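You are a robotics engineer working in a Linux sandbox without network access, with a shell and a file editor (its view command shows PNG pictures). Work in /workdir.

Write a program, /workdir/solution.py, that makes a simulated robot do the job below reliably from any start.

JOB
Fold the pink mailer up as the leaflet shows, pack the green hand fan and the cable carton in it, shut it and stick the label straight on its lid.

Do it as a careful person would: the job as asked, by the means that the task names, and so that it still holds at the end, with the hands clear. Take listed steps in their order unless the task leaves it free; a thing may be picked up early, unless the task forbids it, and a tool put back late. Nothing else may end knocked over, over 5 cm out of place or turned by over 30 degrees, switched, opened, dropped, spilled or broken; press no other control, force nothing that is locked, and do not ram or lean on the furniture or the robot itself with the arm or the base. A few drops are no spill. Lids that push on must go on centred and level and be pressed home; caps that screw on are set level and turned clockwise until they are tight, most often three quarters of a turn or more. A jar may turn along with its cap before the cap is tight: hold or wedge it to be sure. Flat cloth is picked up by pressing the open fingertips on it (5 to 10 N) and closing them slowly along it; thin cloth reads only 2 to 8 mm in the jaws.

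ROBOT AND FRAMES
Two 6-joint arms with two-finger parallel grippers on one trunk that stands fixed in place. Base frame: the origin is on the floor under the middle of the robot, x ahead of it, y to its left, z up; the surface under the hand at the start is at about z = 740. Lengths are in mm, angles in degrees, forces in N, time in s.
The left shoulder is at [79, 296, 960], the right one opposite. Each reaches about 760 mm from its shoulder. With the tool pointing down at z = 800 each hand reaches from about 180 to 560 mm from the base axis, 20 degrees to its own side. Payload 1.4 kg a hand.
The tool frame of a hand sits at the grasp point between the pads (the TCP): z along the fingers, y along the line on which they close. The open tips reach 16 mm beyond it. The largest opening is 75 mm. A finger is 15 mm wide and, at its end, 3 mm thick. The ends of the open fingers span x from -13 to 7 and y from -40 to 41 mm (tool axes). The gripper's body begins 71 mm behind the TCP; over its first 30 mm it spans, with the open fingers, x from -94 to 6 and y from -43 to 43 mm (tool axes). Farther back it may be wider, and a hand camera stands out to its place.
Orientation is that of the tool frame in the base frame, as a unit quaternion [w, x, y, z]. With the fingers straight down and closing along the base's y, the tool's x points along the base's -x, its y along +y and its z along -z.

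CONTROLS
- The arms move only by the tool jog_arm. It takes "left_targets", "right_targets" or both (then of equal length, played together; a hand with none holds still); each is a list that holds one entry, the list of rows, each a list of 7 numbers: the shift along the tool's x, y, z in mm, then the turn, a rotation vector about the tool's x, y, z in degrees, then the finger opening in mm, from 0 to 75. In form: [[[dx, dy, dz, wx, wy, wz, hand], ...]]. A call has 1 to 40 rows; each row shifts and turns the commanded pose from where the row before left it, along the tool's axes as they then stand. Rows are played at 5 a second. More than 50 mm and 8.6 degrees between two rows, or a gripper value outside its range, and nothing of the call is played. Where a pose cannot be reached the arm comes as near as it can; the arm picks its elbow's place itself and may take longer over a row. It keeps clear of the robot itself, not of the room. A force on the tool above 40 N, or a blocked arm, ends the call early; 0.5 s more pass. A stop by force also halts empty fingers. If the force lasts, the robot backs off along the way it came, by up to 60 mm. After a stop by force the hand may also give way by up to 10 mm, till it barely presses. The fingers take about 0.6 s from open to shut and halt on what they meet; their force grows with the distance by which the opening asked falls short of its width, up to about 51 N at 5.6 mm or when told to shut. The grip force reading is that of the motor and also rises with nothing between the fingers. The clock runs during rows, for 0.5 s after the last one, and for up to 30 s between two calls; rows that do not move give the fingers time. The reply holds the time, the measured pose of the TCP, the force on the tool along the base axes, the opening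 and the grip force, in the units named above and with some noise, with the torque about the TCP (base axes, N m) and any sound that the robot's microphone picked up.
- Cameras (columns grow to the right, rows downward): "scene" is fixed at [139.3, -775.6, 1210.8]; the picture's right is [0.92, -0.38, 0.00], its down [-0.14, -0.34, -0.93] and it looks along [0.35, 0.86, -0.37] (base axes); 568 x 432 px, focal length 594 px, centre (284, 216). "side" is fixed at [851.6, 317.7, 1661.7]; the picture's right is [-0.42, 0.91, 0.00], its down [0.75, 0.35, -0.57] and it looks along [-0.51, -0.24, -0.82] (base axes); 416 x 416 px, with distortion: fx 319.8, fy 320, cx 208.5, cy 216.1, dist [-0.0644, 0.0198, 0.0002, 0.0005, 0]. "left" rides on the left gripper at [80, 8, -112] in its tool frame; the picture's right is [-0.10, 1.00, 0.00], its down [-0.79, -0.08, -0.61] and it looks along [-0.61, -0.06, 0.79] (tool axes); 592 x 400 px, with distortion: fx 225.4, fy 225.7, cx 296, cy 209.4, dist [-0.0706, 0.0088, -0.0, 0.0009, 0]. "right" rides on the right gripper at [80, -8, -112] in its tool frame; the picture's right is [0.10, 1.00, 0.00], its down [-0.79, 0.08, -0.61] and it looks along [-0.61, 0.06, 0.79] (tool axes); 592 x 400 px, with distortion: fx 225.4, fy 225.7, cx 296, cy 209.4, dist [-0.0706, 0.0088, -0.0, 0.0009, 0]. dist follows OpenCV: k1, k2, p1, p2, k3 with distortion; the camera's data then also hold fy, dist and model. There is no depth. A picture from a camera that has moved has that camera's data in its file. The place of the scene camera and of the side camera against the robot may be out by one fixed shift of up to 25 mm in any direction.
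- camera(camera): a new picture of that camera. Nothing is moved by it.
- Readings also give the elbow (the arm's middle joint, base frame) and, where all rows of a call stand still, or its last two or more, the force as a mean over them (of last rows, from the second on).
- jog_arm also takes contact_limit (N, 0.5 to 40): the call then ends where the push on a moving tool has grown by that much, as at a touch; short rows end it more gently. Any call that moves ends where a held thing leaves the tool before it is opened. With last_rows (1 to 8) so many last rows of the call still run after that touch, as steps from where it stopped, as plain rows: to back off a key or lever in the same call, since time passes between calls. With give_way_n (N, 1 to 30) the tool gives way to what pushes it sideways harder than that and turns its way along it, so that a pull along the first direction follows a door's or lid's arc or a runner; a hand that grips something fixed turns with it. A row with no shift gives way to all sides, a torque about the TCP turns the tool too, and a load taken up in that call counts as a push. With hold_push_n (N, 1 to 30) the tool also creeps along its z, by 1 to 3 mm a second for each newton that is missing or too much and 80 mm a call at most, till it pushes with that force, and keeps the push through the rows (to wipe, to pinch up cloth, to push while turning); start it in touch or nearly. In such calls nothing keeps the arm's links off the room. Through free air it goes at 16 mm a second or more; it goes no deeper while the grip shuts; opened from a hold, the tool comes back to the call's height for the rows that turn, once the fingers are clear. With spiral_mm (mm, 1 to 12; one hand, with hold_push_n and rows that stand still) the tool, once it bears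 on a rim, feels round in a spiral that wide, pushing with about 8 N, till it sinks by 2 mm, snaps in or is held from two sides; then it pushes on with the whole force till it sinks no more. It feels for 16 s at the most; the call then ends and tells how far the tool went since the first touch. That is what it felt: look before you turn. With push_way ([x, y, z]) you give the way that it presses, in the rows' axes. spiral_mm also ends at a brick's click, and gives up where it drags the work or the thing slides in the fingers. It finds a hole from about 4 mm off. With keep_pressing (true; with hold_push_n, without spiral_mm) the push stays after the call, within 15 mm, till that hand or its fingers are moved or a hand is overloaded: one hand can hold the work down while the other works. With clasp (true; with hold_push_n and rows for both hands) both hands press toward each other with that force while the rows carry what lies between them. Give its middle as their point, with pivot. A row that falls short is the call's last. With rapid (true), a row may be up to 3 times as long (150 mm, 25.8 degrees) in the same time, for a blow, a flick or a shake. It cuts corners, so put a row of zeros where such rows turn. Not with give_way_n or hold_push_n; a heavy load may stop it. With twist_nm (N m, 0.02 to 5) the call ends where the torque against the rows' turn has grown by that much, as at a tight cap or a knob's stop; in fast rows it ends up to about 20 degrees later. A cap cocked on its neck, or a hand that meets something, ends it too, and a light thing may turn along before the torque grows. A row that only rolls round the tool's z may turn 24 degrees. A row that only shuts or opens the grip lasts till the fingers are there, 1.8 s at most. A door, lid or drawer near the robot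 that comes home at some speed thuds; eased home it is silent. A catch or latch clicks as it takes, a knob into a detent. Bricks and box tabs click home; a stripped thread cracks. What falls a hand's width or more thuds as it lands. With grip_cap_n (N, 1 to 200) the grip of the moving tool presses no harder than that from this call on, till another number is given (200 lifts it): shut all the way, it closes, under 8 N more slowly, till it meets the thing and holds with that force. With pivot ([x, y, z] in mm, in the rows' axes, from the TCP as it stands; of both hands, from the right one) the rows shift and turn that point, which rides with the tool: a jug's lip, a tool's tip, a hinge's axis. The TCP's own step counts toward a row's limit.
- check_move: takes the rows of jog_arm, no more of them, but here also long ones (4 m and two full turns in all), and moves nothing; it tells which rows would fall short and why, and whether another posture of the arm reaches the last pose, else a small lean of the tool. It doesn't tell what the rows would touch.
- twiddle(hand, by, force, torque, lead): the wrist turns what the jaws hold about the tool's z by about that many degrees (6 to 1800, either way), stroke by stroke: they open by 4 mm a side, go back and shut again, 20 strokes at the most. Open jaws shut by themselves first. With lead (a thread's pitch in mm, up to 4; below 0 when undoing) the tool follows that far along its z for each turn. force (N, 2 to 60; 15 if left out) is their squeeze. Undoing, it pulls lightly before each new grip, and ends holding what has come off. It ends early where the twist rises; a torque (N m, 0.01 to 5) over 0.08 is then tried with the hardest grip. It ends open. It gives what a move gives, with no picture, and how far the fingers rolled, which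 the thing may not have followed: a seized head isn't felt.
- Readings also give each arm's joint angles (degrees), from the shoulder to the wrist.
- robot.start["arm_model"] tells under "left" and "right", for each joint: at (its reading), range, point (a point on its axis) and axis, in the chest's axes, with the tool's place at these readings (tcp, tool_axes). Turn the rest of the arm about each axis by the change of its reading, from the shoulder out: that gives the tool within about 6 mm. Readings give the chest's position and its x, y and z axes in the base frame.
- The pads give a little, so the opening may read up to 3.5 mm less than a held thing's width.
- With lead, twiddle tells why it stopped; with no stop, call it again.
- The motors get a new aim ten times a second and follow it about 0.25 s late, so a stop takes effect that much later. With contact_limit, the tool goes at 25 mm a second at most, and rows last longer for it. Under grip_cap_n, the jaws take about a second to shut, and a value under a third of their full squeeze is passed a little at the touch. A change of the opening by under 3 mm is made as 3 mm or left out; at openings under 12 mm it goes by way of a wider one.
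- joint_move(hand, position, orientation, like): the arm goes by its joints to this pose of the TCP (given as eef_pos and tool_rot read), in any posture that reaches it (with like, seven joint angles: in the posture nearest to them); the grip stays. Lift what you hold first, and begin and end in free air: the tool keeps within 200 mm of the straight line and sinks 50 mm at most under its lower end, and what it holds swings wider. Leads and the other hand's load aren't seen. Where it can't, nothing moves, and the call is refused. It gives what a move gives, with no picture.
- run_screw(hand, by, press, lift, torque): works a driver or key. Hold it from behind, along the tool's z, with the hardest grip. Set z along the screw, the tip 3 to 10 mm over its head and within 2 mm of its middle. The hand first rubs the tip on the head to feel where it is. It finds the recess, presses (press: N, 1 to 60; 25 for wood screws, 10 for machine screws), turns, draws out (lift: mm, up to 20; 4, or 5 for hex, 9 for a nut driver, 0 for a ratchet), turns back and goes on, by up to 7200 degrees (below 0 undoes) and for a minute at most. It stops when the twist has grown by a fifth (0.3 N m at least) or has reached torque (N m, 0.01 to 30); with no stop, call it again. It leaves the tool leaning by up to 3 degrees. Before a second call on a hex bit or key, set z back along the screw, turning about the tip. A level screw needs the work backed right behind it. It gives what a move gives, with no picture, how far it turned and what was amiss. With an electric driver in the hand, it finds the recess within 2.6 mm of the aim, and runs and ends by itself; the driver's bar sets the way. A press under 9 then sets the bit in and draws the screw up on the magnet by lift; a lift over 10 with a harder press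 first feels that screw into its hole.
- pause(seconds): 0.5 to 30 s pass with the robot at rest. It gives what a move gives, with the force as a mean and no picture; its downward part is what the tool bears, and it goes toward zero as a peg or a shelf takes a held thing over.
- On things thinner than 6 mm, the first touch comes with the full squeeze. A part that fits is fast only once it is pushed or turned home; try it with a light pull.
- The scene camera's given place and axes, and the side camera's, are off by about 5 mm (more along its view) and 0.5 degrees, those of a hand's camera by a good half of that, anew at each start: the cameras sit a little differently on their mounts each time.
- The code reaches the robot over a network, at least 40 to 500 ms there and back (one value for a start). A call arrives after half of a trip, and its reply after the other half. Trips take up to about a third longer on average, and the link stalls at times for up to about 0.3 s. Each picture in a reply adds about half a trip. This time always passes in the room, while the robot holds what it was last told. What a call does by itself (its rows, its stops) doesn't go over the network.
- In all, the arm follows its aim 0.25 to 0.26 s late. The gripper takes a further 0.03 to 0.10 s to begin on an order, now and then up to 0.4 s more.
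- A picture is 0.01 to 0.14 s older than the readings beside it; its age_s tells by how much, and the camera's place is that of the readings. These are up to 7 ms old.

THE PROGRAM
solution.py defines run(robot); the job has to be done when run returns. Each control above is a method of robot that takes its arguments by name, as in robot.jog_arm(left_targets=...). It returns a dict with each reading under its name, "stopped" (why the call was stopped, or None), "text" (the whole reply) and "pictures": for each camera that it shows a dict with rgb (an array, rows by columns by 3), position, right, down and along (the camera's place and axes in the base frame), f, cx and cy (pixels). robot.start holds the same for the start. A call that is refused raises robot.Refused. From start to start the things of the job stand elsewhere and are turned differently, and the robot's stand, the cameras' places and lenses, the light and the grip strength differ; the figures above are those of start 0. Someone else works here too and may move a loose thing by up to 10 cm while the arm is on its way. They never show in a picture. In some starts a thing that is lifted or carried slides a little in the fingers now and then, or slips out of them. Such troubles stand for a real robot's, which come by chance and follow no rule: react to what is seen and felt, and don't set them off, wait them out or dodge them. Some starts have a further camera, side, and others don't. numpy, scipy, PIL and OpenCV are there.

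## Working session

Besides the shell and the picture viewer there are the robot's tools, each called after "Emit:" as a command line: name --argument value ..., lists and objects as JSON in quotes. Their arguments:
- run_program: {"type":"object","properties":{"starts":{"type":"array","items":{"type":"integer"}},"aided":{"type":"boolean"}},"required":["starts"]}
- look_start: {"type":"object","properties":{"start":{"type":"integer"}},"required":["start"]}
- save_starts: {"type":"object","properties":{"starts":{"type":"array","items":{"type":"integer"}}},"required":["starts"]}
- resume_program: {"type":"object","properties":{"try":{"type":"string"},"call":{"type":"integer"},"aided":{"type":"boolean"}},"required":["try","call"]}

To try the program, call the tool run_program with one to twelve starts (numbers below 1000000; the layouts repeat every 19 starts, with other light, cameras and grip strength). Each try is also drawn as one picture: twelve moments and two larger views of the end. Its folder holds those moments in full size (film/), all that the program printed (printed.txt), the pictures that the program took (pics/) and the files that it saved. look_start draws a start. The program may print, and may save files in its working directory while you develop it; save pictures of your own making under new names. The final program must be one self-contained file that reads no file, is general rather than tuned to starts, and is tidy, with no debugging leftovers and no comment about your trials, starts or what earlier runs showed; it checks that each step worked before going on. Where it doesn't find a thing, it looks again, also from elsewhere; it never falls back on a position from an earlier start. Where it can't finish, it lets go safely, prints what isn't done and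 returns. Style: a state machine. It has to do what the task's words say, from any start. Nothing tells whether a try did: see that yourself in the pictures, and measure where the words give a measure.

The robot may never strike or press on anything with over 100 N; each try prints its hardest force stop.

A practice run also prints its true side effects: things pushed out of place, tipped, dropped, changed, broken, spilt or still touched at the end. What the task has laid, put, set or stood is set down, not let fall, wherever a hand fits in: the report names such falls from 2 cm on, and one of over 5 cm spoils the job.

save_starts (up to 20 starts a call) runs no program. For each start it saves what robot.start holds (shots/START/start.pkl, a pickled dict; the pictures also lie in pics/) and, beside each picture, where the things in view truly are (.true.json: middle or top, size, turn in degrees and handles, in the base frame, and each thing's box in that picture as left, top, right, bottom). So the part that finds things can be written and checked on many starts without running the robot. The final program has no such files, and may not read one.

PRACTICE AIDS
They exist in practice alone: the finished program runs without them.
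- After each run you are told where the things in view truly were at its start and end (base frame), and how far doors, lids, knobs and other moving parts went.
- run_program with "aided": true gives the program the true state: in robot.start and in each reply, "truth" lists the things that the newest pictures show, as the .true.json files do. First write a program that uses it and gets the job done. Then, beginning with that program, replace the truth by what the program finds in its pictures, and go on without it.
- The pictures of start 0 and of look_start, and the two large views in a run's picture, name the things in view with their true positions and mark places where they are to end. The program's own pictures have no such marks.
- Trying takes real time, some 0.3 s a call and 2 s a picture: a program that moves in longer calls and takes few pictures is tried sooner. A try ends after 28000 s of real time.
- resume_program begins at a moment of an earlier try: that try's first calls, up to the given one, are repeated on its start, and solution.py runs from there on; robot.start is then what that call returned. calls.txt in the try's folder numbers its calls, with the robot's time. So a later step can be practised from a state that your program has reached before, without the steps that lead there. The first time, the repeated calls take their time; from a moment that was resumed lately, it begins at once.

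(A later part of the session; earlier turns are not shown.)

```bash
cd /workdir; cat p/j_job.py p/x_dev.py p/y_exp.py
```

```text
# ---------------------------------------------------------------- the job

def sided(hand, w):
    return w if hand == 'left' else w.mirrored()


class Job:
    def __init__(self, robot):
        self.robot = robot
        self.tracker = Tracker(robot.start)
        self.arms = Arms(robot, self.tracker)
        self.holding = dict.fromkeys(HANDS)
        self.others = []

    @property
    def box(self):
        return self.tracker.box()

    def angle(self, hinge):
        return self.tracker.angles()[hinge]

    def obstacles(self):
        return FURNITURE + self.others + mailer_blocks(self.box, self.tracker.angles())

    def placed(self, hand, w):
        """A way of the left hand in the mailer's frame, as it is for this hand in the room."""
        return sided(hand, w).moved(self.box)

    def goto(self, hand, w):
        self.arms.travel(hand, self.placed(hand, w), self.obstacles())

    def do(self, hand, ways, step=12., **options):
        self.arms.follow({hand: [self.placed(hand, w) for w in ways]}, step, **options)

    def hold(self, hand, w):
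        """Press the mailer down with shut fingers."""
        if self.holding[hand] is w:
            return
        self.let_go(hand)
        self.goto(hand, Way(shift(z=25) @ w.pose))
        self.do(hand, [Way(shift(z=-1) @ w.pose), w], 10)
        self.holding[hand] = w
        self.show(hand, 'hold', '')  # dev

    def let_go(self, hand):
        if self.holding[hand] is not None:
            here = Way(self.arms.where(hand))
            self.arms.follow({hand: [here, here.moved(shift(z=30))]})
            self.holding[hand] = None

    def calibrate(self):
        tracker, start = self.tracker, self.robot.start
        for hand in HANDS:
            pic, reading = start['pictures'][hand], read_pose(start, hand)
            found = find_blank(pic, tracker.camera(hand, reading))
            if hand == 'left':
                for i, spread in enumerate((30, 30, 5)):
                    tracker.loosen(tracker.BOX.start + i, spread, found[i])
            tracker.update(hand, reading, 75, pic, (16, 12, 8, 5, 3, 3), found)
        self.bias = tracker.x[42:45] - np.array(self.robot.tbox)[[0, 1, 3]]; self.bias[2] = 0  # dev
        for w in (way((0, 150, 110), lean(90, 40, 180), 75), way((40, 170, 90), lean(0, 5, 100), 75),
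                  way((-30, 110, 90), lean(90, 10, 140), 75)):
            for hand in HANDS:
                self.goto(hand, w)
                self.look(hand)

    def ease(self, hand, ways):
        """The least room, in degrees to a joint's end or in mm to the surroundings, along ways in the room."""
        Q = np.array([ik(hand, w.pose) for w in ways])
        gaps = clearances(*arm_balls(hand, Q, max(w.grip for w in ways)), FURNITURE[1:] + self.others)
        return min(joint_margin(Q).min(), gaps.min())

    def drag(self, goal, spots):
        """Slide the mailer toward a pose, clamped between two fingertips."""
        path = [blend(self.box, goal, t) for t in np.linspace(0, 1, 7)]

        def best(hand, spot):
            options = [sided(hand, at_edge(spot, camera, 3.5)) for camera in (180, 205, 230, 255)]
            return max(((self.ease(hand, [w.moved(T) for T in path]), w) for w in options), key=lambda o: o[0])

        plans = [{h: best(h, spot) for h in HANDS} for spot in spots]
        plan = max(plans, key=lambda p: min(20, *(ease for ease, _ in p.values())))
        print('ease', [[round(e) for e, _ in p.values()] for p in plans])  # dev
        fingers = {h: w for h, (_, w) in plan.items()}

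        def off(hand, out, up):
            return Way(self.box @ shift(0, out * SIDE[hand], up) @ fingers[hand].pose)

        for hand in HANDS:
            self.let_go(hand)
            self.arms.travel(hand, off(hand, 10, 30), self.obstacles())
            self.look(hand)
        path = [blend(self.box, goal, t) for t in np.linspace(0, 1, 7)]
        ways = {h: [off(h, 9, 8), off(h, 8, -3), w.moved(path[0])] for h, w in fingers.items()}
        self.arms.follow(ways, 8)
        self.arms.follow({h: [w.moved(T) for T in path] for h, w in fingers.items()}, 12)
        lead = dict.fromkeys(HANDS, np.zeros(3))
        for _ in range(4):
            lags = [(goal @ w.pose - self.arms.where(h))[:2, 3] for h, w in fingers.items()]
            print('lag', lags, self.folds(''))  # dev
            lags = [np.array([lag[0], np.mean(lags, 0)[1], 0]) for lag in lags]
            if max(map(norm, lags)) < 4:
                break
            lead = {h: lead[h] + lag for h, lag in zip(HANDS, lags)}
            self.arms.follow({h: [w.moved(shift(*lead[h]) @ goal)] for h, w in fingers.items()}, 6)
        here = {h: Way(self.arms.where(h)) for h in HANDS}
        self.arms.follow({h: [w.moved(shift(0, 8 * SIDE[h], up)) for up in (0, 35)] for h, w in here.items()})
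        for hand in HANDS:
            self.look(hand)
        self.show('left', 'drag', '')  # dev

    def lift_edge(self, hand, edge, top):
        """Press a pad against a cut edge and carry the panel up by it, till the fold has taken a set."""
        hinge = edge.hinge.replace('left', hand)
        for _ in range(4):
            rest = max(self.angle(hinge), 0)
            rest *= rest > 2
            depth = min(edge.way(rest).point[2] + 1, 9)
            self.goto(hand, Way(shift(z=28) @ edge.way(rest, 0, 10, depth).pose, 50))
            self.look(hand)
            ways = [Way(shift(z=12) @ edge.way(rest, 0, 8, depth).pose, 50), edge.way(rest, 0, 5, depth)]
            push = edge.push * (1 - depth / 20)
            self.do(hand, ways, 8)
            self.do(hand, [edge.way(rest, push, 0, depth)], 8)
            self.show(hand, 'edge', '')  # dev
            self.do(hand, [edge.way(a, push * np.interp(a, [25, 70], [1, .45]), 0, depth)
                           for a in np.arange(rest + 2, top + 1, 2.5)], 8)
            self.show(hand, 'lifted')  # dev
            back = [edge.way(.5 * top, .4 * push, 0, depth), Way(edge.way(.35 * top, 0, 14, depth).pose, 50)]
            self.do(hand, back + [back[-1].moved(shift(z=25))])
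            self.look(hand, hinge)
            self.show(hand, 'off')  # dev
            if self.angle(hinge) > .4 * (top - 12):
                return
        raise Trouble(f'the {hinge} would not come up')

    def raise_wall(self, wall, top):
        """Take the wing between the pads and swing the lid up about the front wall's fold or the back wall's."""
        pinch = wing_pinch()
        low = lambda Y, z: way((205, Y, z), pinch.pose[:3, :3], 40, pad(40, 1))
        self.goto('left', low(186, 25))
        self.look('left')
        self.do('left', [low(180, 3), low(140, 3), low(128, 20)], 10)
        self.do('left', [Way(pinch.pose @ shift(y=1.5 - grip / 2), grip) for grip in (30, 20, 10)] + [pinch] * 8, grip_cap_n=9)
        self.show('left', 'pinch')  # dev
        self.do('left', [wing_pinch(**{wall: a}) for a in np.linspace(0, top / 2, 4)])
        self.show('left', 'raised')  # dev
        self.do('left', [wing_pinch(**{wall: a}) for a in np.linspace(top / 2, top, 4)])
        self.show('left', 'raised')  # dev
        back = [wing_pinch(**{wall: a}) for a in np.linspace(top, .4 * top, 5)]
        self.do('left', back)
        wide = Way(back[-1].pose @ shift(y=15), 40)
        self.do('left', [back[-1].gripping(40), wide, wide, wide.backed(45)], grip_cap_n=200)
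        self.show('left', 'open')  # dev
        if wall == 'front':
            self.arms.follow({'left': [Way(shift(y=45) @ self.arms.where('left'), 40)]})
            self.let_go('right')
        self.look('left', wall, 'lid')
        self.show('left', 'off')  # dev

    def crease_back_wall(self):
        rest = self.angle('back') + .6 * self.angle('lid')
        self.goto('left', under_lid(rest - 11, 105))
        self.look('left')
        self.do('left', [under_lid(a) for a in np.linspace(rest - 11, 135, 11)] + [on_back_wall(135, 3)], 15)
        self.show('left', 'over')  # dev
        self.do('left', [on_back_wall(148, 16)])
        self.robot.pause(seconds=6)
        self.robot.camera(camera='scene'); self.show('left', 'pressed')  # dev
        back = [under_lid(a) for a in np.linspace(135, 68, 7)]
        self.do('left', [on_back_wall(135, 3)] + back + [under_lid(68, 105)], 15)
        self.look('left', 'back', 'lid')
        self.show('left', 'off')  # dev

    def crease_front_wall(self):
        rest = self.angle('front')
        start = on_front_wall(rest).moved(shift(x=-10))
        self.goto('left', start.moved(shift(z=20)))
        self.look('left')
        self.do('left', [start] + [on_front_wall(a, np.interp(a, [30, 60], [4.5, 3])) for a in np.linspace(rest, 135, 14)])
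        self.show('left', 'over')  # dev
        self.do('left', [on_front_wall(150, 15)])
        self.robot.pause(seconds=6)
        self.robot.camera(camera='scene'); self.show('left', 'pressed')  # dev
        back = [on_front_wall(a) for a in (140, 120, 100, 80, 66)]
        self.do('left', back + [back[-1].moved(shift(z=35))])
        self.look('left', 'front')
        self.show('left', 'off')  # dev

    def fold_ear(self, hand, wall):
        wall_angle, rest = self.angle(wall), self.angle(f'{hand} {wall} ear')
        start = on_ear(wall, wall_angle, rest - 14)
        self.goto(hand, start.moved(shift(0, 25, 15)))
        self.look(hand)
        self.do(hand, [on_ear(wall, wall_angle, a) for a in np.linspace(rest - 14, 40, 6)])
        self.robot.camera(camera='scene'); self.show(hand, 'ear')  # dev
        self.do(hand, [on_ear(wall, wall_angle, a) for a in np.linspace(40, 165, 10)])
        self.robot.camera(camera='scene'); self.show(hand, 'ear')  # dev
        back = [on_ear(wall, wall_angle, a) for a in (145, 125, 105, 85, 62)]
        self.do(hand, back + [back[-1].backed(70)])
        self.look(hand, f'{hand} {wall} ear', wall)
        self.show(hand, 'off')  # dev

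    def flap_height(self, hand):
        return apply(panel_poses(EYE, self.tracker.angles())[f'{hand} inner'], (0, 267 * SIDE[hand], 0))[2]

    def bend_flap(self, hand):
        edge = FLAP_EDGE
        for _ in range(4):
            self.goto(hand, Way(shift(z=28) @ edge.way(0, 0, 10).pose, 50))
            self.look(hand)
            self.do(hand, [Way(shift(z=12) @ edge.way(0, 0, 8).pose, 50), edge.way(0, 0, 5), edge.way(0, edge.push)], 8)
            self.do(hand, [edge.way(1.1, edge.push)], 3)
            self.do(hand, [edge.way(3.4, edge.push)], 3)
            self.do(hand, [edge.way(a, edge.push) for a in np.arange(4, 21, 2.)], 8)
            self.show(hand, 'lifted')  # dev
            back = [edge.way(12, 4), Way(edge.way(6, 0, 10).pose, 50)]
            self.do(hand, back + [back[-1].moved(shift(z=35))], 8)
            self.look(hand, f'{hand} outer')
            self.show(hand, f'off {self.flap_height(hand):.0f}')  # dev
            if self.flap_height(hand) > 8:
                return
        raise Trouble(f'the {hand} side would not come up')

    def right_front_wall(self):
        start = on_front_wall(66).moved(shift(x=-6))
        self.goto('left', start.moved(shift(z=20)))
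        self.do('left', [start, on_front_wall(80, 1), on_front_wall(92, 1), on_front_wall(80), start, start.moved(shift(z=30))], 5)
        self.look('left', 'front')
        self.show('left', 'righted')  # dev

    def roll_side(self, hand, first):
        other = OTHER[hand]
        self.goto(hand, FLAP_UP[0].moved(shift(z=25)))
        self.do(hand, FLAP_UP[:4], 10)
        self.peek(hand, 'under')  # dev
        self.do(hand, FLAP_UP[4:], 12)
        self.peek(hand, 'pushed')  # dev
        self.do(hand, FLAP_OVER, 8)
        self.peek(hand, 'level')  # dev
        if first:
            self.let_go(other)
            self.goto(other, under_lid(66, 105))
            self.do(other, [under_lid(a) for a in (66, 80, 89)], 8)
        self.do(hand, FLAP_IN, 5, grip_cap_n=20)
        self.peek(hand, 'in')  # dev
        wide = [astride(88, z, 132, 0) for z in (58, 58, 30)]
        self.do(hand, wide + [astride(110, 30, 0, 0)] * 8, 8)
        self.peek(hand, 'deep')  # dev
        self.do(hand, [astride(95, 30, 125, 0)] * 3 + [astride(95, 98, 125, 0)], grip_cap_n=200)
        if first:
            self.do(other, [under_lid(80), under_lid(80, 105)])
        self.goto(hand, Way(shift(z=25) @ HOLD_TOP.pose))
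        self.look(hand)
        self.hold(hand, HOLD_TOP)
        self.peek(hand, 'top')  # dev

# ================================================================ development only
import pickle, glob, copy, os, traceback
np.set_printoptions(suppress=True, precision=1, linewidth=200)
SHORT = {h: (h[0].upper() + {'front ear': 'fe', 'back ear': 'be'}.get(h.split(' ', 1)[1], h.split()[-1][:3]) if ' ' in h else h) for h in HINGES}
LONG = {v: k for k, v in SHORT.items()}


def truth_of(reply):
    out = {}
    for t in reply.get('truth', []):
        n = t['name'].replace('pink mailer ', '')
        for a, b in ((' wall top', ' top'), (' lid wing', ' wing'), (' wall', ''), (' flap', ''), ('pink mailer', 'box'), ('green hand ', ''), ('cable ', '')):
            n = n.replace(a, b)
        out[n] = t
    return out


class Spy:
    def __init__(s, robot):
        s.robot, s.start, s.Refused, s.n, s.log, s.ang, s.seen, s.tbox, s.things, s.job, s.snaps = robot, robot.start, getattr(robot, 'Refused', Exception), 0, [], dict(FLAT), set(), None, {}, None, {}
        s.note(robot.start)
        if RESUME: s.start = dict(s.start, pictures=pickle.load(open('/workdir/shots/2/start.pkl', 'rb'))['pictures'])

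    def note(s, r):
        tr = truth_of(r); s.seen = set(tr); s.things.update(tr)
        s.ang = {k: tr[k]['now'] if k in tr and 'now' in tr[k] else s.ang[k] for k in HINGES}
        if 'box' in tr: s.tbox = [*tr['box']['centre'], wrap(tr['box']['yaw'] + 90), tr['box']['tilt']]

    def __getattr__(s, name):
        def call(**kw):
            r = getattr(s.robot, name)(**kw); s.n += 1; s.note(r); j = s.job
            ex = [x for x in r['text'].split('\n') if x and not x.startswith(('left_', 'right_', 'time', 'chest', 'stops so', 'left joints', 'right joints'))]
            if ex and name != 'camera': print('  NOTE', s.n, ex)
            s.log.append(dict(n=s.n, call=name, kw=kw if name == 'camera' else None, r=r, ang=s.ang, seen=s.seen, tbox=s.tbox, x=j.tracker.x.copy(), P=j.tracker.P.astype(np.float64) if name == 'camera' else None, aim=dict(j.arms.aim), rows=kw, arms=j.arms.reply if name == 'camera' else None))
            if name == 'camera': s.log[-1]['arms'] = {k: v for k, v in j.arms.reply.items() if k != 'pictures'}
            return r
        return call


class Dev(Job):
    def snapshot(s, tag=''):
        spy = s.robot; skip = ('robot', 'tracker', 'arms')
        plain = lambda o: {k: ({a: b for a, b in v.items() if a != 'pictures'} if k == 'reply' else v) for k, v in o.__dict__.items() if k not in skip}
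        spy.snaps[spy.n] = freeze(copy.deepcopy(dict(job=plain(s), tracker=plain(s.tracker), arms=plain(s.arms), spy={k: getattr(spy, k) for k in ('n', 'ang', 'tbox', 'things')})))
        if tag: print(f'== {tag} @{spy.n} t={s.arms.reply["time_s"]:.0f}', s.folds())

    def restore(s, run, n):
        d = thaw(pickle.load(open(glob.glob(f'/workdir/runs/{run}_*')[0] + '/snaps.pkl', 'rb'))[n])
        s.__dict__.update(d['job']); s.tracker.__dict__.update(d['tracker']); s.arms.__dict__.update(d['arms']); s.robot.__dict__.update(d['spy'])

    def folds(s, names=None):
        spy = s.robot; names = [LONG[k] for k in names.split() if k != 'box'] if names is not None else [k for k in HINGES if abs(spy.ang[k]) > 2.5]
        return ' '.join(f"{SHORT[k]}={spy.ang[k]:.0f}{'' if k in spy.seen else '?'}" for k in names) + f" box{[round(v) for v in spy.tbox] if spy.tbox else ''}"

    def show(s, hand, tag='', names=None):
        a = s.arms; B = inv(s.box); p = apply(B @ a.where(hand), TIP); e = p - apply(B @ s.tracker.true_pose(hand, a.aim[hand]), TIP); r = lambda v: np.round(v).astype(int)
        print(f"#{s.robot.n} {tag} {hand[0]}{r(p)} e{r(e)} F{r(a.reply[hand + '_ft_force'])} w{a.width(hand):.0f}", s.folds(names)); s.snapshot()

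    def peek(s, hand, tag='', names=None):
        spy = s.robot; seen = set()
        for cam in (hand, 'side', 'scene'): spy.camera(camera=cam); seen |= spy.seen
        spy.seen = seen; H = hand[0].upper(); s.show(hand, tag, names or f'front back {H}fe {H}be {H}win {H}out {H}top {H}inn')

    def look(s, hand, *need):
        "truth-assisted"
        spy, t = s.robot, s.tracker; pic = spy.camera(camera=hand)['pictures'][hand]
        for cam in ('scene', 'side'):
            if {'box', *need} - spy.seen: seen = spy.seen; spy.camera(camera=cam); spy.seen |= seen
        for k in HINGES: t.loosen(t.index(k), .4 if k in spy.seen else 5, spy.ang[k])
        tb = np.array(spy.tbox)[[0, 1, 3]] + s.bias; moved = np.abs(tb - t.x[42:45]) > [2.5, 2.5, 1.2]
        for k in range(3): t.loosen(42 + k, [1., 1., .4][k], tb[k] if moved.any() else None) if moved.any() else None
        t.P[42:45, 42:45] += np.diag([.5, .5, .2]) ** 2
        t.update(hand, s.arms.reading(hand), s.arms.width(hand), pic)
        for k in HINGES: t.x[t.index(k)] = spy.ang[k]


TUPLES = {c.__name__: c for c in (Way, Block)}
def freeze(o):
    if type(o).__name__ in TUPLES: return {'__t': type(o).__name__, 'v': freeze(list(o))}
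    if isinstance(o, dict): return {k: freeze(v) for k, v in o.items()}
    return [freeze(v) for v in o] if isinstance(o, list) else o
def thaw(o):
    if isinstance(o, dict): return TUPLES[o['__t']](*thaw(o['v'])) if '__t' in o else {k: thaw(v) for k, v in o.items()}
    return [thaw(v) for v in o] if isinstance(o, list) else o


def run(robot):
    spy = Spy(robot); j = spy.job = Dev(spy)
    if RESUME: j.restore(*RESUME); j.holding = {h: w and next(v for k, v in globals().items() if k.startswith('HOLD_') and norm(v.point - w.point) < 25) for h, w in j.holding.items()}
    try: experiment(j)
    except Trouble as e: print('TROUBLE', spy.n, e, [f.name for f in traceback.extract_tb(e.__traceback__)][1:])
    finally:
        if not DRY: j.snapshot('end'); pickle.dump(spy.log, open('log.pkl', 'wb')); pickle.dump(spy.snaps, open('snaps.pkl', 'wb'))
DRY = False
RESUME=('059',279)
def experiment(j):
    j.hold('left',HOLD_TOP)
    j.fold_ear('right','front'); j.fold_ear('right','back')
    j.bend_flap('right'); j.roll_side('right',False)
```

```bash
cd /workdir; cat p/c_track.py p/d_plan.py; cat t/tool.py t/dry.py
```

```text
# ---------------------------------------------------------------- pictures

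def camera_pose(pic):
    U, _, V = np.linalg.svd(np.array([pic['right'], pic['down'], pic['along']]).T)
    return pose(U @ V, pic['position'])


def project(pic, points):
    """Pixels of points given in the camera's frame."""
    z = np.maximum(points[..., 2], 1e-3)
    x, y = np.clip(points[..., 0] / z, -2.2, 2.2), np.clip(points[..., 1] / z, -2.2, 2.2)
    if 'dist' in pic:
        k1, k2, p1, p2, k3 = pic['dist']
        r2 = x * x + y * y
        f = 1 + k1 * r2 + k2 * r2 ** 2 + k3 * r2 ** 3
        x, y = x * f + 2 * p1 * x * y + p2 * (r2 + 2 * x * x), y * f + p1 * (r2 + 2 * y * y) + 2 * p2 * x * y
    return np.stack([pic['f'] * x + pic['cx'], pic.get('fy', pic['f']) * y + pic['cy']], -1)


def pinkness(rgb):
    return rgb[..., 0].astype(np.float32) - rgb[..., 1]


def edge_search(image, pixels, normals, radius):
    """Strongest fall of the image along each normal: its place, its size, the values before and after."""
    steps = np.arange(-radius - 3, radius + 3.1, .25)
    line = pixels[:, None] + steps[None, :, None] * normals[:, None]
    values = map_coordinates(image, [line[..., 1], line[..., 0]], order=1, cval=np.nan)
    fall = np.nan_to_num(values[:, :-8] - values[:, 8:])
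    best = fall[:, 8:-8].argmax(1) + 8
    rows = np.arange(len(best))
    near = best[:, None] + np.arange(-5, 6)
    weight = np.maximum(fall[rows[:, None], near] - .4 * fall[rows, best][:, None], 0) + 1e-9
    offset = (steps[4:-4][near] * weight).sum(1) / weight.sum(1)
    return pixels + offset[:, None] * normals, fall[rows, best], values[rows, best - 4], values[rows, best + 12]


def image_normals(pic, points, tangents):
    pixels = project(pic, points)
    return pixels, unit((project(pic, points + tangents) - pixels)[:, ::-1] * [1, -1])


def outline_samples():
    """Points along every panel's outline: place, outward normal, panel number, whether on a fold."""
    samples = []
    for number, (name, panel) in enumerate(PANELS.items()):
        edges = np.roll(panel.outline, -1, 0) - panel.outline
        sense = np.sign((panel.outline[:, 0] * edges[:, 1] - panel.outline[:, 1] * edges[:, 0]).sum())
        for k, (corner, edge) in enumerate(zip(panel.outline, edges)):
            length = norm(edge)
            if length > 6 and not (name.endswith('inner') and k in (3, 7)):
                normal = [*unit([edge[1], -edge[0]]) * sense, 0]
                samples += [([*corner + t * edge, CARD / 2], normal, number, k in panel.folds)
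                            for t in np.linspace(3 / length, 1 - 3 / length, max(1, int(length / 4.5)))]
    return [np.array(column) for column in zip(*samples)]


EDGE_POINTS, EDGE_NORMALS, EDGE_PANELS, EDGE_IS_FOLD = outline_samples()
FINGER_OUTLINE = np.array([[-45.1, 0, -41.2], [-10.3, 0, 10.1], [6.8, 0, 13.2], [6.8, 2.25, 13.2],
                           [7.2, 6.65, -13.7], [7.8, 23.1, -55]])


def finger_samples(width):
    """Points and tangents on the fingers' outline as the hand camera sees it."""
    points, tangents = [], []
    for s in (1, -1):
        for k, parts in ((0, np.linspace(.35, .9, 6 * (width > 20))), (2, [.5, .5]),
                         (3, np.linspace(.12, .85, 7)), (4, np.linspace(.08, .85, 12))):
            edge = FINGER_OUTLINE[k + 1] - FINGER_OUTLINE[k]
            points += [(FINGER_OUTLINE[k] + t * edge + [0, width / 2, 0]) * [1, s, 1] for t in parts]
            tangents += [unit(edge) * [s, 1, s]] * len(parts)
    return np.array(points), np.array(tangents)


def twist(A, B):
    D = B @ inv(A)
    return np.r_[cv2.Rodrigues(D[:3, :3])[0].ravel(), D[:3, 3]]


def blank_template(yaw, step):
    image = np.zeros((int(720 / step),) * 2, np.uint8)
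    for panel in PANELS.values():
        corners = (panel.outline @ rot('z', yaw)[:2, :2].T)[:, ::-1] + 360
        cv2.fillPoly(image, [np.int32(corners / step * 16)], 1, shift=4)
    return image.astype(np.float32)


def find_blank(pic, camera, step=4.):
    """x, y and yaw of the flat blank."""
    pink = pinkness(pic['rgb'])
    X, Y = np.meshgrid(np.arange(-200, 1000, step), np.arange(-700, 700, step), indexing='ij')
    points = apply(inv(camera), np.stack([X, Y, np.full_like(X, TABLE + CARD)], -1))
    pixels = project(pic, points).astype(np.float32)
    votes = cv2.remap((pink > 18).astype(np.float32) - (pink < -12), pixels[..., 0], pixels[..., 1], cv2.INTER_LINEAR)
    votes *= (np.exp(-norm(points) / 250) * (points[..., 2] > 30)).astype(np.float32)
    found = []
    for yaw in np.arange(-45, 46, 3.):
        match = cv2.matchTemplate(votes, blank_template(yaw, step), cv2.TM_CCORR)
        i = np.unravel_index(match.argmax(), match.shape)
        found.append((match[i], X[i] + 360, Y[i] + 360, yaw))
    return np.array(max(found)[1:])


class Tracker:
    """A Kalman filter over the errors of both arms and hand cameras, the mailer's pose and its folds."""
    ARM = {'left': slice(0, 21), 'right': slice(21, 42)}
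    BOX = slice(42, 48)
    FOLDS = slice(48, 48 + len(HINGES))

    def __init__(self, start):
        self.x = np.zeros(self.FOLDS.stop)
        spread = np.full(len(self.x), 1e-3)
        for part in self.ARM.values():
            self.x[part][17:] = .04, .1, .6, 1.05
            spread[part] = (1.5, 1.5, 1.5, 3, 3, 2.5,  # joint offsets
                            .25, .25, .25, 2, 2, 4,  # camera mount
                            8, 8, 4, .7, .7,  # shift and tilt of the arm's foot
                            .04, .06, .25, .3)  # sag per N m
        self.P = np.diag(spread ** 2)
        self.mounts = {h: inv(read_pose(start, h)) @ camera_pose(start['pictures'][h]) for h in HANDS}

    def index(self, hinge):
        return self.FOLDS.start + HINGES.index(hinge)

    def loosen(self, i, spread, value=None):
        self.P[i, :] = self.P[:, i] = 0
        self.P[i, i] = spread ** 2
        if value is not None:
            self.x[i] = value

    def box(self, x=None):
        b = (self.x if x is None else x)[self.BOX]
        return on_table(*b[:4]) @ pose(from_rotvec([b[4], b[5], 0]))

    def angles(self, x=None):
        return dict(zip(HINGES, (self.x if x is None else x)[self.FOLDS]))

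    @staticmethod
    def foot(hand, errors):
        R = from_rotvec([*errors[15:17], 0])
        return pose(R, shoulder(hand) - R @ shoulder(hand) + errors[12:15])

    def true_pose(self, hand, reading, x=None):
        errors = (self.x if x is None else x)[self.ARM[hand]]
        q = ik(hand, reading)
        return self.foot(hand, errors) @ fk(hand, q + errors[:6] + np.r_[0, errors[17:], 0] * gravity_torque(hand, q))

    def command(self, hand, T):
        """The reading at which the tool is truly at T."""
        errors = self.x[self.ARM[hand]]
        q = ik(hand, inv(self.foot(hand, errors)) @ T) - errors[:6]
        sag = np.r_[0, errors[17:], 0]
        return fk(hand, q - sag * gravity_torque(hand, q - sag * gravity_torque(hand, q)))

    def mount(self, hand, x=None):
        errors = (self.x if x is None else x)[self.ARM[hand]]
        return self.mounts[hand] @ pose(from_rotvec(errors[6:9]), errors[9:12])

    def camera(self, hand, reading):
        return self.true_pose(hand, reading) @ self.mount(hand)

    def update(self, hand, reading, width, pic, radii=(10, 7, 5, 3, 3), guess=None):
        n = len(self.x)
        pink, dark = pinkness(pic['rgb']), -pic['rgb'].astype(np.float32).mean(2)
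        information = np.zeros((n + 6, n + 6))
        information[:n, :n] = np.linalg.inv(self.P)
        information[n:, n:] = np.diag(np.array([.12, .12, .12, .7, .7, .5]) ** -2)
        prior = np.r_[self.x, np.zeros(6)]
        z = prior.copy()
        if guess is not None:
            z[self.BOX][:3] = guess

        def camera(z):
            T = self.true_pose(hand, reading, z)
            return pose(from_rotvec(z[n:n + 3]) @ T[:3, :3], T[:3, 3] + z[n + 3:]) @ self.mount(hand, z)

        def twists(f, indices):
            J, T = np.zeros((6, n + 6)), f(z)
            for i in indices:
                J[:, i] = twist(T, f(z + .01 * (np.arange(n + 6) == i))) / .01
            return J

        def wrenches(C, points, normals):
            pixels = project(pic, apply(inv(C), points))
            g = np.stack([((project(pic, apply(inv(C), points + .1 * e)) - pixels) * normals).sum(1) / .1
                          for e in np.eye(3)], 1)
            return np.c_[np.cross(points, g), g]

        own = np.arange(n)[self.ARM[hand]]
        by_camera = twists(camera, np.r_[own, n:n + 6])
        by_mount = twists(lambda z: self.mount(hand, z), own[6:12])
        for radius in radii:
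            C, poses = camera(z), panel_poses(self.box(z), self.angles(z))
            T = np.array(list(poses.values()))[EDGE_PANELS]
            points = np.einsum('nij,nj->ni', T[:, :3, :3], EDGE_POINTS) + T[:, :3, 3]
            outward, up = np.einsum('nij,nj->ni', T[:, :3, :3], EDGE_NORMALS), T[:, :3, 2]
            points += up * np.sign(((C[:3, 3] - points) * up).sum(1))[:, None] * CARD / 2
            seen = apply(inv(C), points)
            pixels, normals = image_normals(pic, seen, np.cross(outward, up) @ C[:3, :3])
            normals *= np.sign(((project(pic, apply(inv(C), points + outward)) - pixels) * normals).sum(1))[:, None]
            found, fall, before, after = edge_search(pink, pixels, normals, radius)
            good = (fall > 25) & (after < -8) & (before > 18) & (seen[:, 2] > 20) & ~EDGE_IS_FOLD
            W = wrenches(C, points[good], normals[good])
            error = ((pixels - found) * normals).sum(1)[good]
            J = W @ (twists(self.box, np.arange(n)[self.BOX]) - by_camera)
            for hinge in HINGES:
                axis = poses[hinge][:3, :3] @ PANELS[hinge].axis
                turn = np.radians(np.r_[axis, np.cross(apply(poses[hinge], PANELS[hinge].hinge), axis)])
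                J[:, self.index(hinge)] = W @ turn * np.array([hinge in lineage(p) for p in PANELS])[EDGE_PANELS[good]]
            sigma = np.full(len(error), max(.8, radius / 4))
            used = good.sum()

            points, tangents = finger_samples(width)
            M = self.mount(hand, z)
            pixels, normals = image_normals(pic, apply(inv(M), points), tangents @ M[:3, :3])
            found, fall, _, _ = edge_search(dark, pixels, normals, min(radius, 8))
            beyond = found + 2.5 * normals
            good = (fall > 30) & (map_coordinates(pink, beyond.T[::-1], order=1) > 18)
            error = np.r_[error, ((pixels - found) * normals).sum(1)[good]]
            J = np.r_[J, -wrenches(M, points[good], normals[good]) @ by_mount]
            sigma = np.r_[sigma, np.full(good.sum(), max(.6, radius / 4))]

            step = np.zeros(n + 6)
            for _ in range(4):
                weight = 1 / (sigma ** 2 + (error + J @ step) ** 2)
                hessian = J.T @ (J * weight[:, None]) + information
                step = -np.linalg.solve(hessian, J.T @ (error * weight) + information @ (z - prior))
            z = z + step
        self.x, self.P = z[:n], np.linalg.inv(hessian)[:n, :n]
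        return used, np.median(np.abs(error + J @ step)) if len(error) else 9.


# ---------------------------------------------------------------- clearance and free paths

class Block(NamedTuple):
    """A box-shaped obstacle: the pose of its middle and half its size."""
    pose: np.ndarray
    half: np.ndarray


def block(T, low, high):
    low, high = np.array(low, float), np.array(high, float)
    return Block(T @ shift(*(low + high) / 2), (high - low) / 2)


FURNITURE = [block(EYE, (-500, -1500, 0), (1500, 1500, TABLE)),
             block(EYE, (-200, -450, 790), (150, 450, 850)),
             block(EYE, (20, 260, 850), (100, 340, 990)),
             block(EYE, (20, -340, 850), (100, -260, 990)),
             block(EYE, (-100, -35, 850), (0, 35, 1800))]

# Balls (x, y, z, radius) that fill one finger, the tool, and the links by their joint's number.
FINGER_BALLS = np.array([(3, 1, 12, 4), (-5, 1, 11, 4), (2, 1, 3, 5), (-11, 1, 3, 5), (1, 1, -8, 6),
                         (-20, 1, -8, 6), (0, 3, -20, 8), (-15, 3, -20, 8), (-31, 3, -21, 8),
                         (-2, 6, -35, 10), (-25, 6, -35, 10), (-47, 6, -36, 10), (-6, 11, -52, 14),
                         (-31, 11, -52, 14), (-56, 11, -53, 14), (-81, 11, -58, 14)], float)
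TOOL_BALLS = np.array([(x, y, -70, 15) for x in (-82, -57, -31, -6) for y in (-33, -11, 11, 33)]
                      + [(-44, 0, z, 31) for z in (-105, -130, -155, -180)]
                      + [(x, 0, -121, 8) for x in (0, 15, 30, 45, 60)]
                      + [(87, y, -121, 18) for y in (-9, 9)], float)
LINK_BALLS = {2: np.array([(-60, 0, z, 38) for z in (40, 85, 130, 175, 215)], float),
              3: np.array([(-50, 0, 74, 34), (-80, 0, 74, 34), (0, -14, 0, 36), (0, 14, 0, 36),
                           (-42, 0, 42, 27)], float)}
NO_LOAD = np.zeros((0, 4))


def arm_balls(hand, Q, grip, load=NO_LOAD):
    """Centres (posture, ball, 3) and radii of the balls that fill an arm and what it holds."""
    joints = chain(hand, np.atleast_2d(Q))
    finger = FINGER_BALLS + [0, grip / 2, 0, 0]
    tool = np.vstack([finger, finger * [1, -1, 1, 1], TOOL_BALLS, load]) + [*WRIST_TO_TCP, 0]
    parts = {5: tool, **LINK_BALLS}
    centres = [joints[j][0][:, None] + balls[:, :3] @ joints[j][2].transpose(0, 2, 1)
               for j, balls in parts.items()]
    return np.concatenate(centres, 1), np.concatenate([balls[:, 3] for balls in parts.values()])


def mailer_blocks(base, angles):
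    blocks = []
    for name, T in panel_poses(base, angles).items():
        outline = PANELS[name].outline
        parts = [outline[[0, 2, -1]], outline[3:7]] if name.endswith('wing') else [outline]
        blocks += [block(T, (*part.min(0), 0), (*part.max(0), CARD)) for part in parts]
    return blocks


def clearances(centres, radii, blocks, other=None):
    """Distance (posture, obstacle) from the balls to each block and, last, to the other arm's balls."""
    gaps = []
    for b in blocks:
        d = np.abs((centres - b.pose[:3, 3]) @ b.pose[:3, :3]) - b.half
        gaps.append((norm(np.maximum(d, 0)) + np.minimum(d.max(-1), 0) - radii).min(-1))
    if other is not None:
        theirs = other[0][0]
        square = (centres ** 2).sum(-1)[..., None] + (theirs ** 2).sum(-1) - 2 * centres @ theirs.T
        gaps.append((np.sqrt(np.abs(square)) - radii[:, None] - other[1]).min((1, 2)))
    return np.stack(gaps, -1)


def find_path(hand, start, goal, gaps, margin=18.):
    """Postures that lead from start to goal; gaps(postures) gives their clearances."""
    def marks(Q):
        p, _, R = chain(hand, np.atleast_2d(Q))[-1]
        return np.hstack([p + R @ (WRIST_TO_TCP + v) for v in (TIP, (87, 0, -121), (-44, 0, -190))]) / 3 ** .5

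    ends = np.array([start, goal])
    end_marks, end_gaps = marks(ends), gaps(ends)

    def free(Q):
        away = norm(marks(Q)[:, None] - end_marks)
        needed = np.minimum(margin, (end_gaps - 2 + .2 * away[..., None]).min(1))
< truncated lines 313-359 >
...'))
from scipy.spatial import cKDTree, ConvexHull
np.set_printoptions(suppress=True, precision=1, linewidth=200)
SHORT = {h: (h[0].upper() + {'front ear': 'fe', 'back ear': 'be'}.get(h.split(' ', 1)[1], h.split()[-1][:3]) if ' ' in h else h) for h in HINGES}
LONG = {v: k for k, v in SHORT.items()}
def A(base=FLAT,**kw):
    a=dict(base)
    for k,v in kw.items():
        for n in HINGES:
            if SHORT[n]==k or SHORT[n][1:]==k and ' ' in n: a[n]=v
    return a
def hullpts(V,step):
    V=np.array(V,float); h=ConvexHull(V); out=[]
    for s in h.simplices:
        a,b,c=V[s]; n=int(np.ceil(max(norm(b-a),norm(c-a),norm(c-b))/step))
        out+=[a+(b-a)*i/n+(c-a)*j/n for i in range(n+1) for j in range(n+1-i)]
    out=np.array(out); _,k=np.unique(np.round(out/step*1.2),axis=0,return_index=True); return np.r_[V,out[k]]
def boxv(x,y,z): return [(a,b,c) for a in x for b in y for c in z]
def cyl(p,q,r,n=12):
    p,q=np.array(p,float),np.array(q,float); d=unit(q-p); u=unit(np.cross(d,[.3,.5,.81])); v=np.cross(d,u)
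    return [e+r*(np.cos(a)*u+np.sin(a)*v) for e in (p,q) for a in np.arange(n)*2*np.pi/n]
FING=[boxv((-8,7),(0,3),(16,))+boxv((-33,7),(0,6.6),(-14,)), boxv((-33,7),(0,6.6),(-14,))+boxv((-68,7),(0,18),(-42,)), boxv((-68,7),(0,18),(-42,))+boxv((-95,7),(0,25),(-52,-60))]
PARTS={'rail':(5,boxv((-95,7),(-46,46),(-57,-82))),'barrel':(5,cyl((-44,0,-82),(-44,0,-195),29)),'boom':(5,boxv((-15,80),(-5,5),(-116,-126))),'cam':(5,[np.array(v)@rot('y',38)+[87,0,-121] for v in boxv((-12,12),(-20,20),(-12,12))]),
 'yawm':(3,cyl((-35,0,74.4),(-97,0,74.4),30)),'pitch':(3,cyl((0,-35,0),(0,35,0),32)+boxv((-60,-30),(-25,25),(60,))),'fore':(2,cyl((-60,0,40),(-60,0,215),36))}
PP={k:hullpts(v,9 if j==5 else 14) for k,(j,v) in PARTS.items()}; FP=[hullpts(v,s) for v,s in zip(FING,(4,6,8))]
def arm_parts(h,T,w,verts=False):
    q=ik(h,T); ch=chain(h,q); Tq=fk(h,q); D=T@inv(Tq); out={}
    for k,(j,v) in PARTS.items(): out[k]=apply(D@(Tq if j==5 else pose(ch[j][2],ch[j][0])),v if verts else PP[k])
    for s in (1,-1):
        for i in range(3): out[f'f{"+" if s>0 else "-"}{i}']=apply(T,(np.array(FING[i] if verts else FP[i])+[0,w/2,0])*[1,s,1])
    return out
def box_dist(P,lo,hi):
    d=np.maximum(np.array(lo)-P,P-np.array(hi)); return norm(np.maximum(d,0))+np.minimum(d.max(1),0)
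def seg_dist(P,a,b):
    t=np.clip((P-a)@(b-a)/((b-a)@(b-a)),0,1); return norm(P-a-t[:,None]*(b-a))
def body_gap(h,T,w):
    P=arm_parts(h,T,w); ch=chain(h,ik(h,T)); V=np.vstack([v for k,v in P.items() if k!='fore']); sh=shoulder(h)
    return min(min((box_dist(v,(-200,-450,790),(150,450,850)).min(),k) for k,v in P.items()),(seg_dist(V,sh-[0,0,110],sh).min()-40,'foot'),(seg_dist(V,ch[1][0],ch[2][0]).min()-35,'upper'))
def pair_dist(A,B):
    kb=list(B); t=cKDTree(np.vstack([B[k] for k in kb])); ib=np.repeat(np.arange(len(kb)),[len(B[k]) for k in kb]); best=(99,'','')
    for k,P in A.items():
        d,i=t.query(P,distance_upper_bound=99); j=d.argmin()
        if d[j]<best[0]: best=(d[j],k,kb[ib[i[j]]])
    return best
def poly_dist(poly,p):
    a=poly[None]; e=np.roll(poly,-1,0)[None]-a; d=p[:,None]-a
    t=np.clip((d*e).sum(2)/(e*e).sum(2),0,1); return norm(d-t[...,None]*e).min(1)*~inside(poly,p)
def panel_clear(parts,B,ang,skip=(),far=30):
    "skip: panels that the fingers may touch"
    ks=[k for k in parts if k!='fore']; P=np.vstack([parts[k] for k in ks]); ib=np.repeat(np.arange(len(ks)),[len(parts[k]) for k in ks]); fin=np.array([k[:2] in('f+','f-') for k in ks])[ib]
    best=(far,'','')
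    for n,T in panel_poses(B,ang).items():
        Q=(P-T[:3,3])@T[:3,:3]; po=PANELS[n].outline; m=(np.abs(Q[:,2]-1.5)<best[0]+2)&(Q[:,:2]>po.min(0)-best[0]).all(1)&(Q[:,:2]<po.max(0)+best[0]).all(1)
        if SHORT.get(n,n) in skip: m&=~fin
        if m.any():
            d=np.hypot(poly_dist(po,Q[m,:2]),np.maximum(np.abs(Q[m,2]-1.5)-1.5,0)); i=d.argmin()
            if d[i]<best[0]: best=(d[i],ks[ib[m][i]],SHORT.get(n,n))
    return best
def check(w,ang,skip=(),xs=(390,),ys=(-100,0,100),other=None):
    "left-hand way in the box frame"
    out={}
    def put(k,v): out[k]=min(out.get(k,v),v)
    for x in xs:
      for i,y in enumerate(ys):
        B=on_table(x,y,0); T=B@w.pose; q=ik('left',T); m=np.minimum(q-JOINT_RANGE[:,0],JOINT_RANGE[:,1]-q); put('lim',(m.min(),f'q{m.argmin()} y{y}'))
        if m.min()<-5: continue
        P=arm_parts('left',T,w.grip)
        put('table',min((V[:,2].min()-740,k) for k,V in P.items() if k[-1]!='0'))
        g=body_gap('left',T,w.grip); put('body',(g[0]-14,g[1]))
        if i in (0,len(ys)-1) and x==xs[0]: put('card',panel_clear(P,B,ang,skip))
        if other is not None and i==len(ys)//2: put('hand',pair_dist(P,arm_parts('right',B@other.mirrored().pose,other.grip)))
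    return out
def fmt(o): return '; '.join(f"{k} {v[0]:.0f} {' '.join(v[1:])}" for k,v in o.items() if v[0]<25)
def worst(o): return min(v[0] for v in o.values())
def faces_of(V):
    V=np.array(V,float); return [V[s] for s in ConvexHull(V).simplices]
def scene(B,ang,hands,extra=()):
    F=[(apply(T,np.c_[PANELS[n].outline,np.full(len(PANELS[n].outline),1.5)]),(170,160,245),True) for n,T in panel_poses(B,ang).items()]
    for h,(T,w) in hands.items():
        for k,V in arm_parts(h,T,w,True).items(): F+=[(f,(200,120,60) if h=='left' else (70,170,70),False) for f in faces_of(V)]
    for V in extra: F+=[(f,(110,110,110),False) for f in faces_of(V)]
    return F
def render(F,B,az,el,c=(0,0,70),size=(400,330),sc=.75):
    d=-np.array([cosd(el)*cosd(az),cosd(el)*sind(az),sind(el)]); r=unit(np.cross(d,[0,0,1])); R=np.c_[r,np.cross(d,r),d]
    W,Hh=size; im=np.full((Hh,W,3),235,np.uint8); Z=np.full((Hh,W),1e9)
    for P,col,edge in F:
        Q=(apply(inv(B),P)-c)@R*sc+[W/2,Hh/2,0]; n=unit(np.cross(Q-Q.mean(0),np.roll(Q,-1,0)-Q.mean(0)).sum(0))
        lo=np.maximum(Q[:,:2].min(0).astype(int)-1,0); hi=np.minimum(Q[:,:2].max(0).astype(int)+2,size)
        if (hi<=lo).any(): continue
        m=np.zeros((hi-lo)[::-1],np.uint8); pts=np.int32((Q[:,:2]-lo)*16); cv2.fillPoly(m,[pts],1,shift=4)
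        if edge: cv2.polylines(m,[pts],True,2,1,shift=4)
        x,y=np.meshgrid(np.arange(lo[0],hi[0]),np.arange(lo[1],hi[1])); z=np.clip(Q[0,2]-(n[0]*(x-Q[0,0])+n[1]*(y-Q[0,1]))/(n[2] if abs(n[2])>1e-3 else 1e-3),Q[:,2].min(),Q[:,2].max())-(m==2)*.8
        s=np.s_[lo[1]:hi[1],lo[0]:hi[0]]; k=(m>0)&(z<Z[s]); Z[s][k]=z[k]
        im[s][k]=np.array(col)*(.55+.45*abs(n@[.3,.5,.81])); im[s][k&(m==2)]=(40,20,90)
    return im
def sheet(ims,cols,f='/workdir/tmp/a.png'):
    ims=list(ims); H=max(i.shape[0] for i in ims); W=max(i.shape[1] for i in ims)
    ims=[np.pad(i,((0,H-i.shape[0]),(0,W-i.shape[1]),(0,0))) for i in ims]
    while len(ims)%cols: ims.append(ims[0]*0)
    cv2.imwrite(f,np.vstack([np.hstack(ims[i:i+cols]) for i in range(0,len(ims),cols)]))
def draw(states,views,B=None,cols=None,**kw):
    B=on_table(390,0,0) if B is None else B
    sheet([render(scene(B,ang,{h:(B@(w if h=='left' else w.mirrored()).pose,w.grip) for h,w in hands.items()}),B,*v,**kw) for v in views for ang,hands in states],cols or len(states))
def load(run): return pickle.load(open(glob.glob(f'/workdir/runs/{run}*')[0]+'/log.pkl','rb'))
def optimise(f,x0,steps,n=250,seed=0):
    rng=np.random.default_rng(seed); x=np.array(x0,float); best=f(x); s=1.
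    for i in range(n):
        c=x+rng.normal(0,1,len(x))*np.array(steps)*s*(rng.random(len(x))<max(.3,2/len(x))); v=f(c)
        if v>best: x,best=c,v
        s=1-.8*i/n
    return x,best
def aim_of(w,B):
    w=w.moved(B); q=ik('left',w.pose); tq=np.array([ax@np.cross(w.point-o,w.force) for o,ax,_ in chain('left',q)]); q2=q+np.degrees(tq/1000/JOINT_STIFFNESS); T=fk('left',q2)
    return norm(apply(T,TIP)-apply(w.pose,TIP)),joint_margin(q2),body_gap('left',T,w.grip)[0]
def aim_way(w,B,hand='left'):
    w=(w if hand=='left' else w.mirrored()).moved(B); q=ik(hand,w.pose); tq=np.array([ax@np.cross(w.point-o,w.force) for o,ax,_ in chain(hand,q)])
    return fk(hand,q+np.degrees(tq/1000/JOINT_STIFFNESS))
def aim_gap(w,H,B):
    "left way w, right way H: distance of the left command to the right command and to the right true pose"
    L=arm_parts('left',aim_way(w,B),w.grip); drop=lambda P:{k:v for k,v in P.items() if k[:2] not in('f+','f-') and k not in('cam','boom')}
    return min(pair_dist(drop(L),drop(arm_parts('right',T,0))) for T in (aim_way(H,B,'right'),B@H.mirrored().pose))
import itertools
NF=2*len(FINGER_BALLS)
def scores(ways,ang,skip,xs=(365,),ys=(-100,100),other=None,cap=16,tip=0):
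    "ball-model margin of many left-hand ways (box frame)"
    names=[n for n in PANELS for _ in range(2 if n.endswith('wing') else 1)]; out=np.full(len(ways),99.)
    grips=np.array([w.grip for w in ways])
    for x in xs:
      for y in ys:
        B=on_table(x,y,0); Q=np.array([ik('left',B@w.pose) for w in ways]); out=np.minimum(out,joint_margin(Q)); bl=mailer_blocks(B,ang)
        for g in set(grips):
            m=(grips==g)&(out>-5)
            if not m.any(): continue
            C,r=arm_balls('left',Q[m],g); s=clearances(C,r,FURNITURE[1:]).min(1)-12
            low=np.ones(len(r),bool); low[[i+k for i in range(6) for k in (0,NF//2)]]=False
            s=np.minimum(s,clearances(C[:,low],r[low],FURNITURE[:1])[:,0]+3)
            s=np.minimum(s,clearances(C[:,NF:],r[NF:],bl).min(1))
            s=np.minimum(s,clearances(C[:,:NF],r[:NF],[b for b,n in zip(bl,names) if SHORT.get(n,n) not in skip]).min(1)+tip)
            if other is not None:
                o=other.mirrored().moved(B); s=np.minimum(s,clearances(C,r,[],arm_balls('right',ik('right',o.pose),o.grip))[:,0]-14)
            out[m]=np.minimum(out[m],s)
    return np.minimum(out,cap)
def best_path(keys,make,state,grid,lam=.05,keep=500,bonus=lambda k,p:0,**kw):
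    "make(key,params)->way; state(key)->(angles,skip)"
    cand=list(itertools.product(*grid)); prev=None; hist=[]
    for k in keys:
        W=[make(k,p) for p in cand]; s=scores(W,*state(k),**kw); c=(kw.get('cap',16)-s)**2/8-np.array([bonus(k,p) for p in cand]); i=np.argsort(c+np.random.rand(len(c))*1e-3)[:keep]
        quat=Rotation.from_matrix([W[j].pose[:3,:3] for j in i]).as_quat(); cost=c[i]; back=None
        if prev is not None:
            d=2*np.degrees(np.arccos(np.clip(np.abs(quat@prev[0].T),0,1))); tot=prev[1]+lam*d+lam*d*d/30; back=tot.argmin(1); cost=cost+tot.min(1)
        prev=(quat,cost); hist.append((i,back,s))
    j=prev[1].argmin(); out=[]
    for k,(i,back,s) in list(zip(keys,hist))[::-1]:
        out.append((k,*[int(v) for v in cand[i[j]]],'m%.0f'%s[i[j]])); j=back[j] if back is not None else 0
    return out[::-1]
def tip_angle(w,panel,ang,grow=6):
    "least angle (deg) by which the upper finger stands off the panel"
    T=panel_poses(EYE,ang)[panel]; c=np.vstack([(FC2+[0,w.grip/2,0])*[1,s,1] for s in (1,-1)]); Q=apply(inv(T)@w.pose,c); o=PANELS[panel].outline
    m=((Q[:,:2]>o.min(0)-grow)&(Q[:,:2]<o.max(0)+grow)).all(1); d=16-c[:,2]
    return np.degrees(np.arctan2(-Q[m,2],d[m])).min() if m.any() else 45.
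FC2=np.array([(x,y,z) for z in np.arange(4,-57,-6.) for x in np.linspace(7,np.interp(z,[-52,-42,-14,16],[-95,-68,-33,-8]),4) for y in (0,np.interp(z,[-52,-42,-14,16],[25,18,6.6,3]))])
import sys,pickle,os
sys.path.insert(0,'/workdir/t'); import tool as T, numpy as np, time
g={'__name__':'sol'}; exec(compile(open('/workdir/solution.py').read(),'solution.py','exec'),g); g['DRY']=True; worst={}
class Fake:
    def __init__(s): s.start=pickle.load(open('/workdir/shots/%s/start.pkl'%os.environ.get('S','2'),'rb')); s.t=0
    def __getattr__(s,k):
        def call(**kw):
            j=s.job; r=dict(s.start,stopped=None,text='time: 0',truth=[]); s.t+=.5+.2*max([len(v[0]) for a,v in kw.items() if a.endswith('targets')],default=0); r['time_s']=s.t
            for h in T.HANDS:
                A=s.last.get(h,j.arms.aim[h]); r[h+'_eef_pos']=A[:3,3]; r[h+'_tool_rot']=np.roll(T.Rotation.from_matrix(A[:3,:3]).as_quat(),1); r[h+'_width']=j.arms.grip[h]
            return r
        return call
fake=Fake(); fake.last={}
init=g['Dev'].__init__
def init2(s,r):
    fake.job=s; r.tbox=r.tbox or [318,-10,741,-2,0]; init(s,r)
g['Dev'].__init__=init2
follow=g['Arms'].follow; play=g['Arms'].play; travel=g['Arms'].travel
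def follow2(s,ways,*a,**k):
    f=sys._getframe(1)
    while f.f_code.co_name in('do','follow2'): f=f.f_back
    w=worst.setdefault(f.f_code.co_name,dict(lim=(99,),hand=(99,),plate=(99,),table=(99,)))
    for i in range(min(map(len,ways.values()))):
        for h in ways: s_.true[h]=(ways[h][i].pose,ways[h][i].grip)
        A={h:T.arm_parts(h,*s_.true.get(h,(s.where(h),s.grip[h]))) for h in T.HANDS}; w['hand']=min(w['hand'],T.pair_dist(A['left'],A['right']))
        for h in ways:
            q=T.ik(h,s.aim_for(h,ways[h][i])); w['lim']=min(w['lim'],(T.joint_margin(q),h[0],str(q.round())))
            w['plate']=min(w['plate'],(*T.body_gap(h,s.aim_for(h,ways[h][i]),ways[h][i].grip),h[0]))
            w['table']=min(w['table'],*[(P[:,2].min()-740,h[0],k) for k,P in A[h].items() if k[-1]!='0'])
    for h in ways: fake.last[h]=s.tracker.command(h,ways[h][-1].pose)
    follow(s,ways,*a,**k)
def travel2(s,h,w,*a,**k):
    fake.last.pop(h,0); s_.true.pop(h,0); t=time.time(); travel(s,h,w,*a,**k)
    if time.time()-t>3: print('slow plan %.0f s'%(time.time()-t),sys._getframe(2).f_code.co_name)
class s_: true={}
g['Arms'].follow=follow2; g['Arms'].travel=travel2
D=g['Dev']; D.look=lambda s,*a,**k:(s.tracker.x.__setitem__(s.tracker.index(sys._getframe(1).f_locals['hinge']),.55*(sys._getframe(1).f_locals['top']-9)) if 'back' in sys._getframe(1).f_locals and sys._getframe(1).f_code.co_name=='lift_edge' else None); D.look=(lambda f:lambda s,*a,**k:(f(s,*a,**k) if 0 else None, s.tracker.x.__setitem__(s.tracker.index(a[1]),42 if 'wing' in a[1] else 6) if len(a)>1 and (a[1].endswith('outer') or a[1].endswith('wing')) else None))(D.look); D.show=lambda s,*a,**k:None; D.snapshot=lambda s,*a:None
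def after(name,f):
    if not hasattr(D,name): return
    old=getattr(D,name)
    def new(s,*a,**k):
        out=old(s,*a,**k)
        for key,v in f(*a,**k).items():
            if key=='box': s.tracker.x[42:45]=v[0,3],v[1,3],T.yaw_of(v)
            else: s.tracker.x[s.tracker.index(key)]=v
        return out
    setattr(D,name,new)
after('drag',lambda goal,*a,**k:{'box':goal}); after('lift_edge',lambda h,e,top:{e.hinge.replace('left',h):.55*(top-9)})
after('raise_wall',lambda w,t:{w:.4*t}); after('crease_back_wall',lambda:{'back':85}); after('crease_front_wall',lambda:{'front':85})
after('bend_flap',lambda h:{f'{h} outer':3,f'{h} top':10}); after('fold_ear',lambda h,w:{f'{h} {w} ear':80}); after('roll_side',lambda h,*a:{f'{h} outer':90,f'{h} top':90,f'{h} inner':90})
try: g['run'](fake); print('dry done, t=%.0f'%fake.t)
finally:
    for t,w in worst.items():
        bad=[f"{k} {v[0]:.0f} {' '.join(v[1:])}" for k,v in w.items() if v[0]<dict(lim=4,hand=15,plate=20,table=4)[k]]
        if bad: print(repr(t),'; '.join(bad))
```

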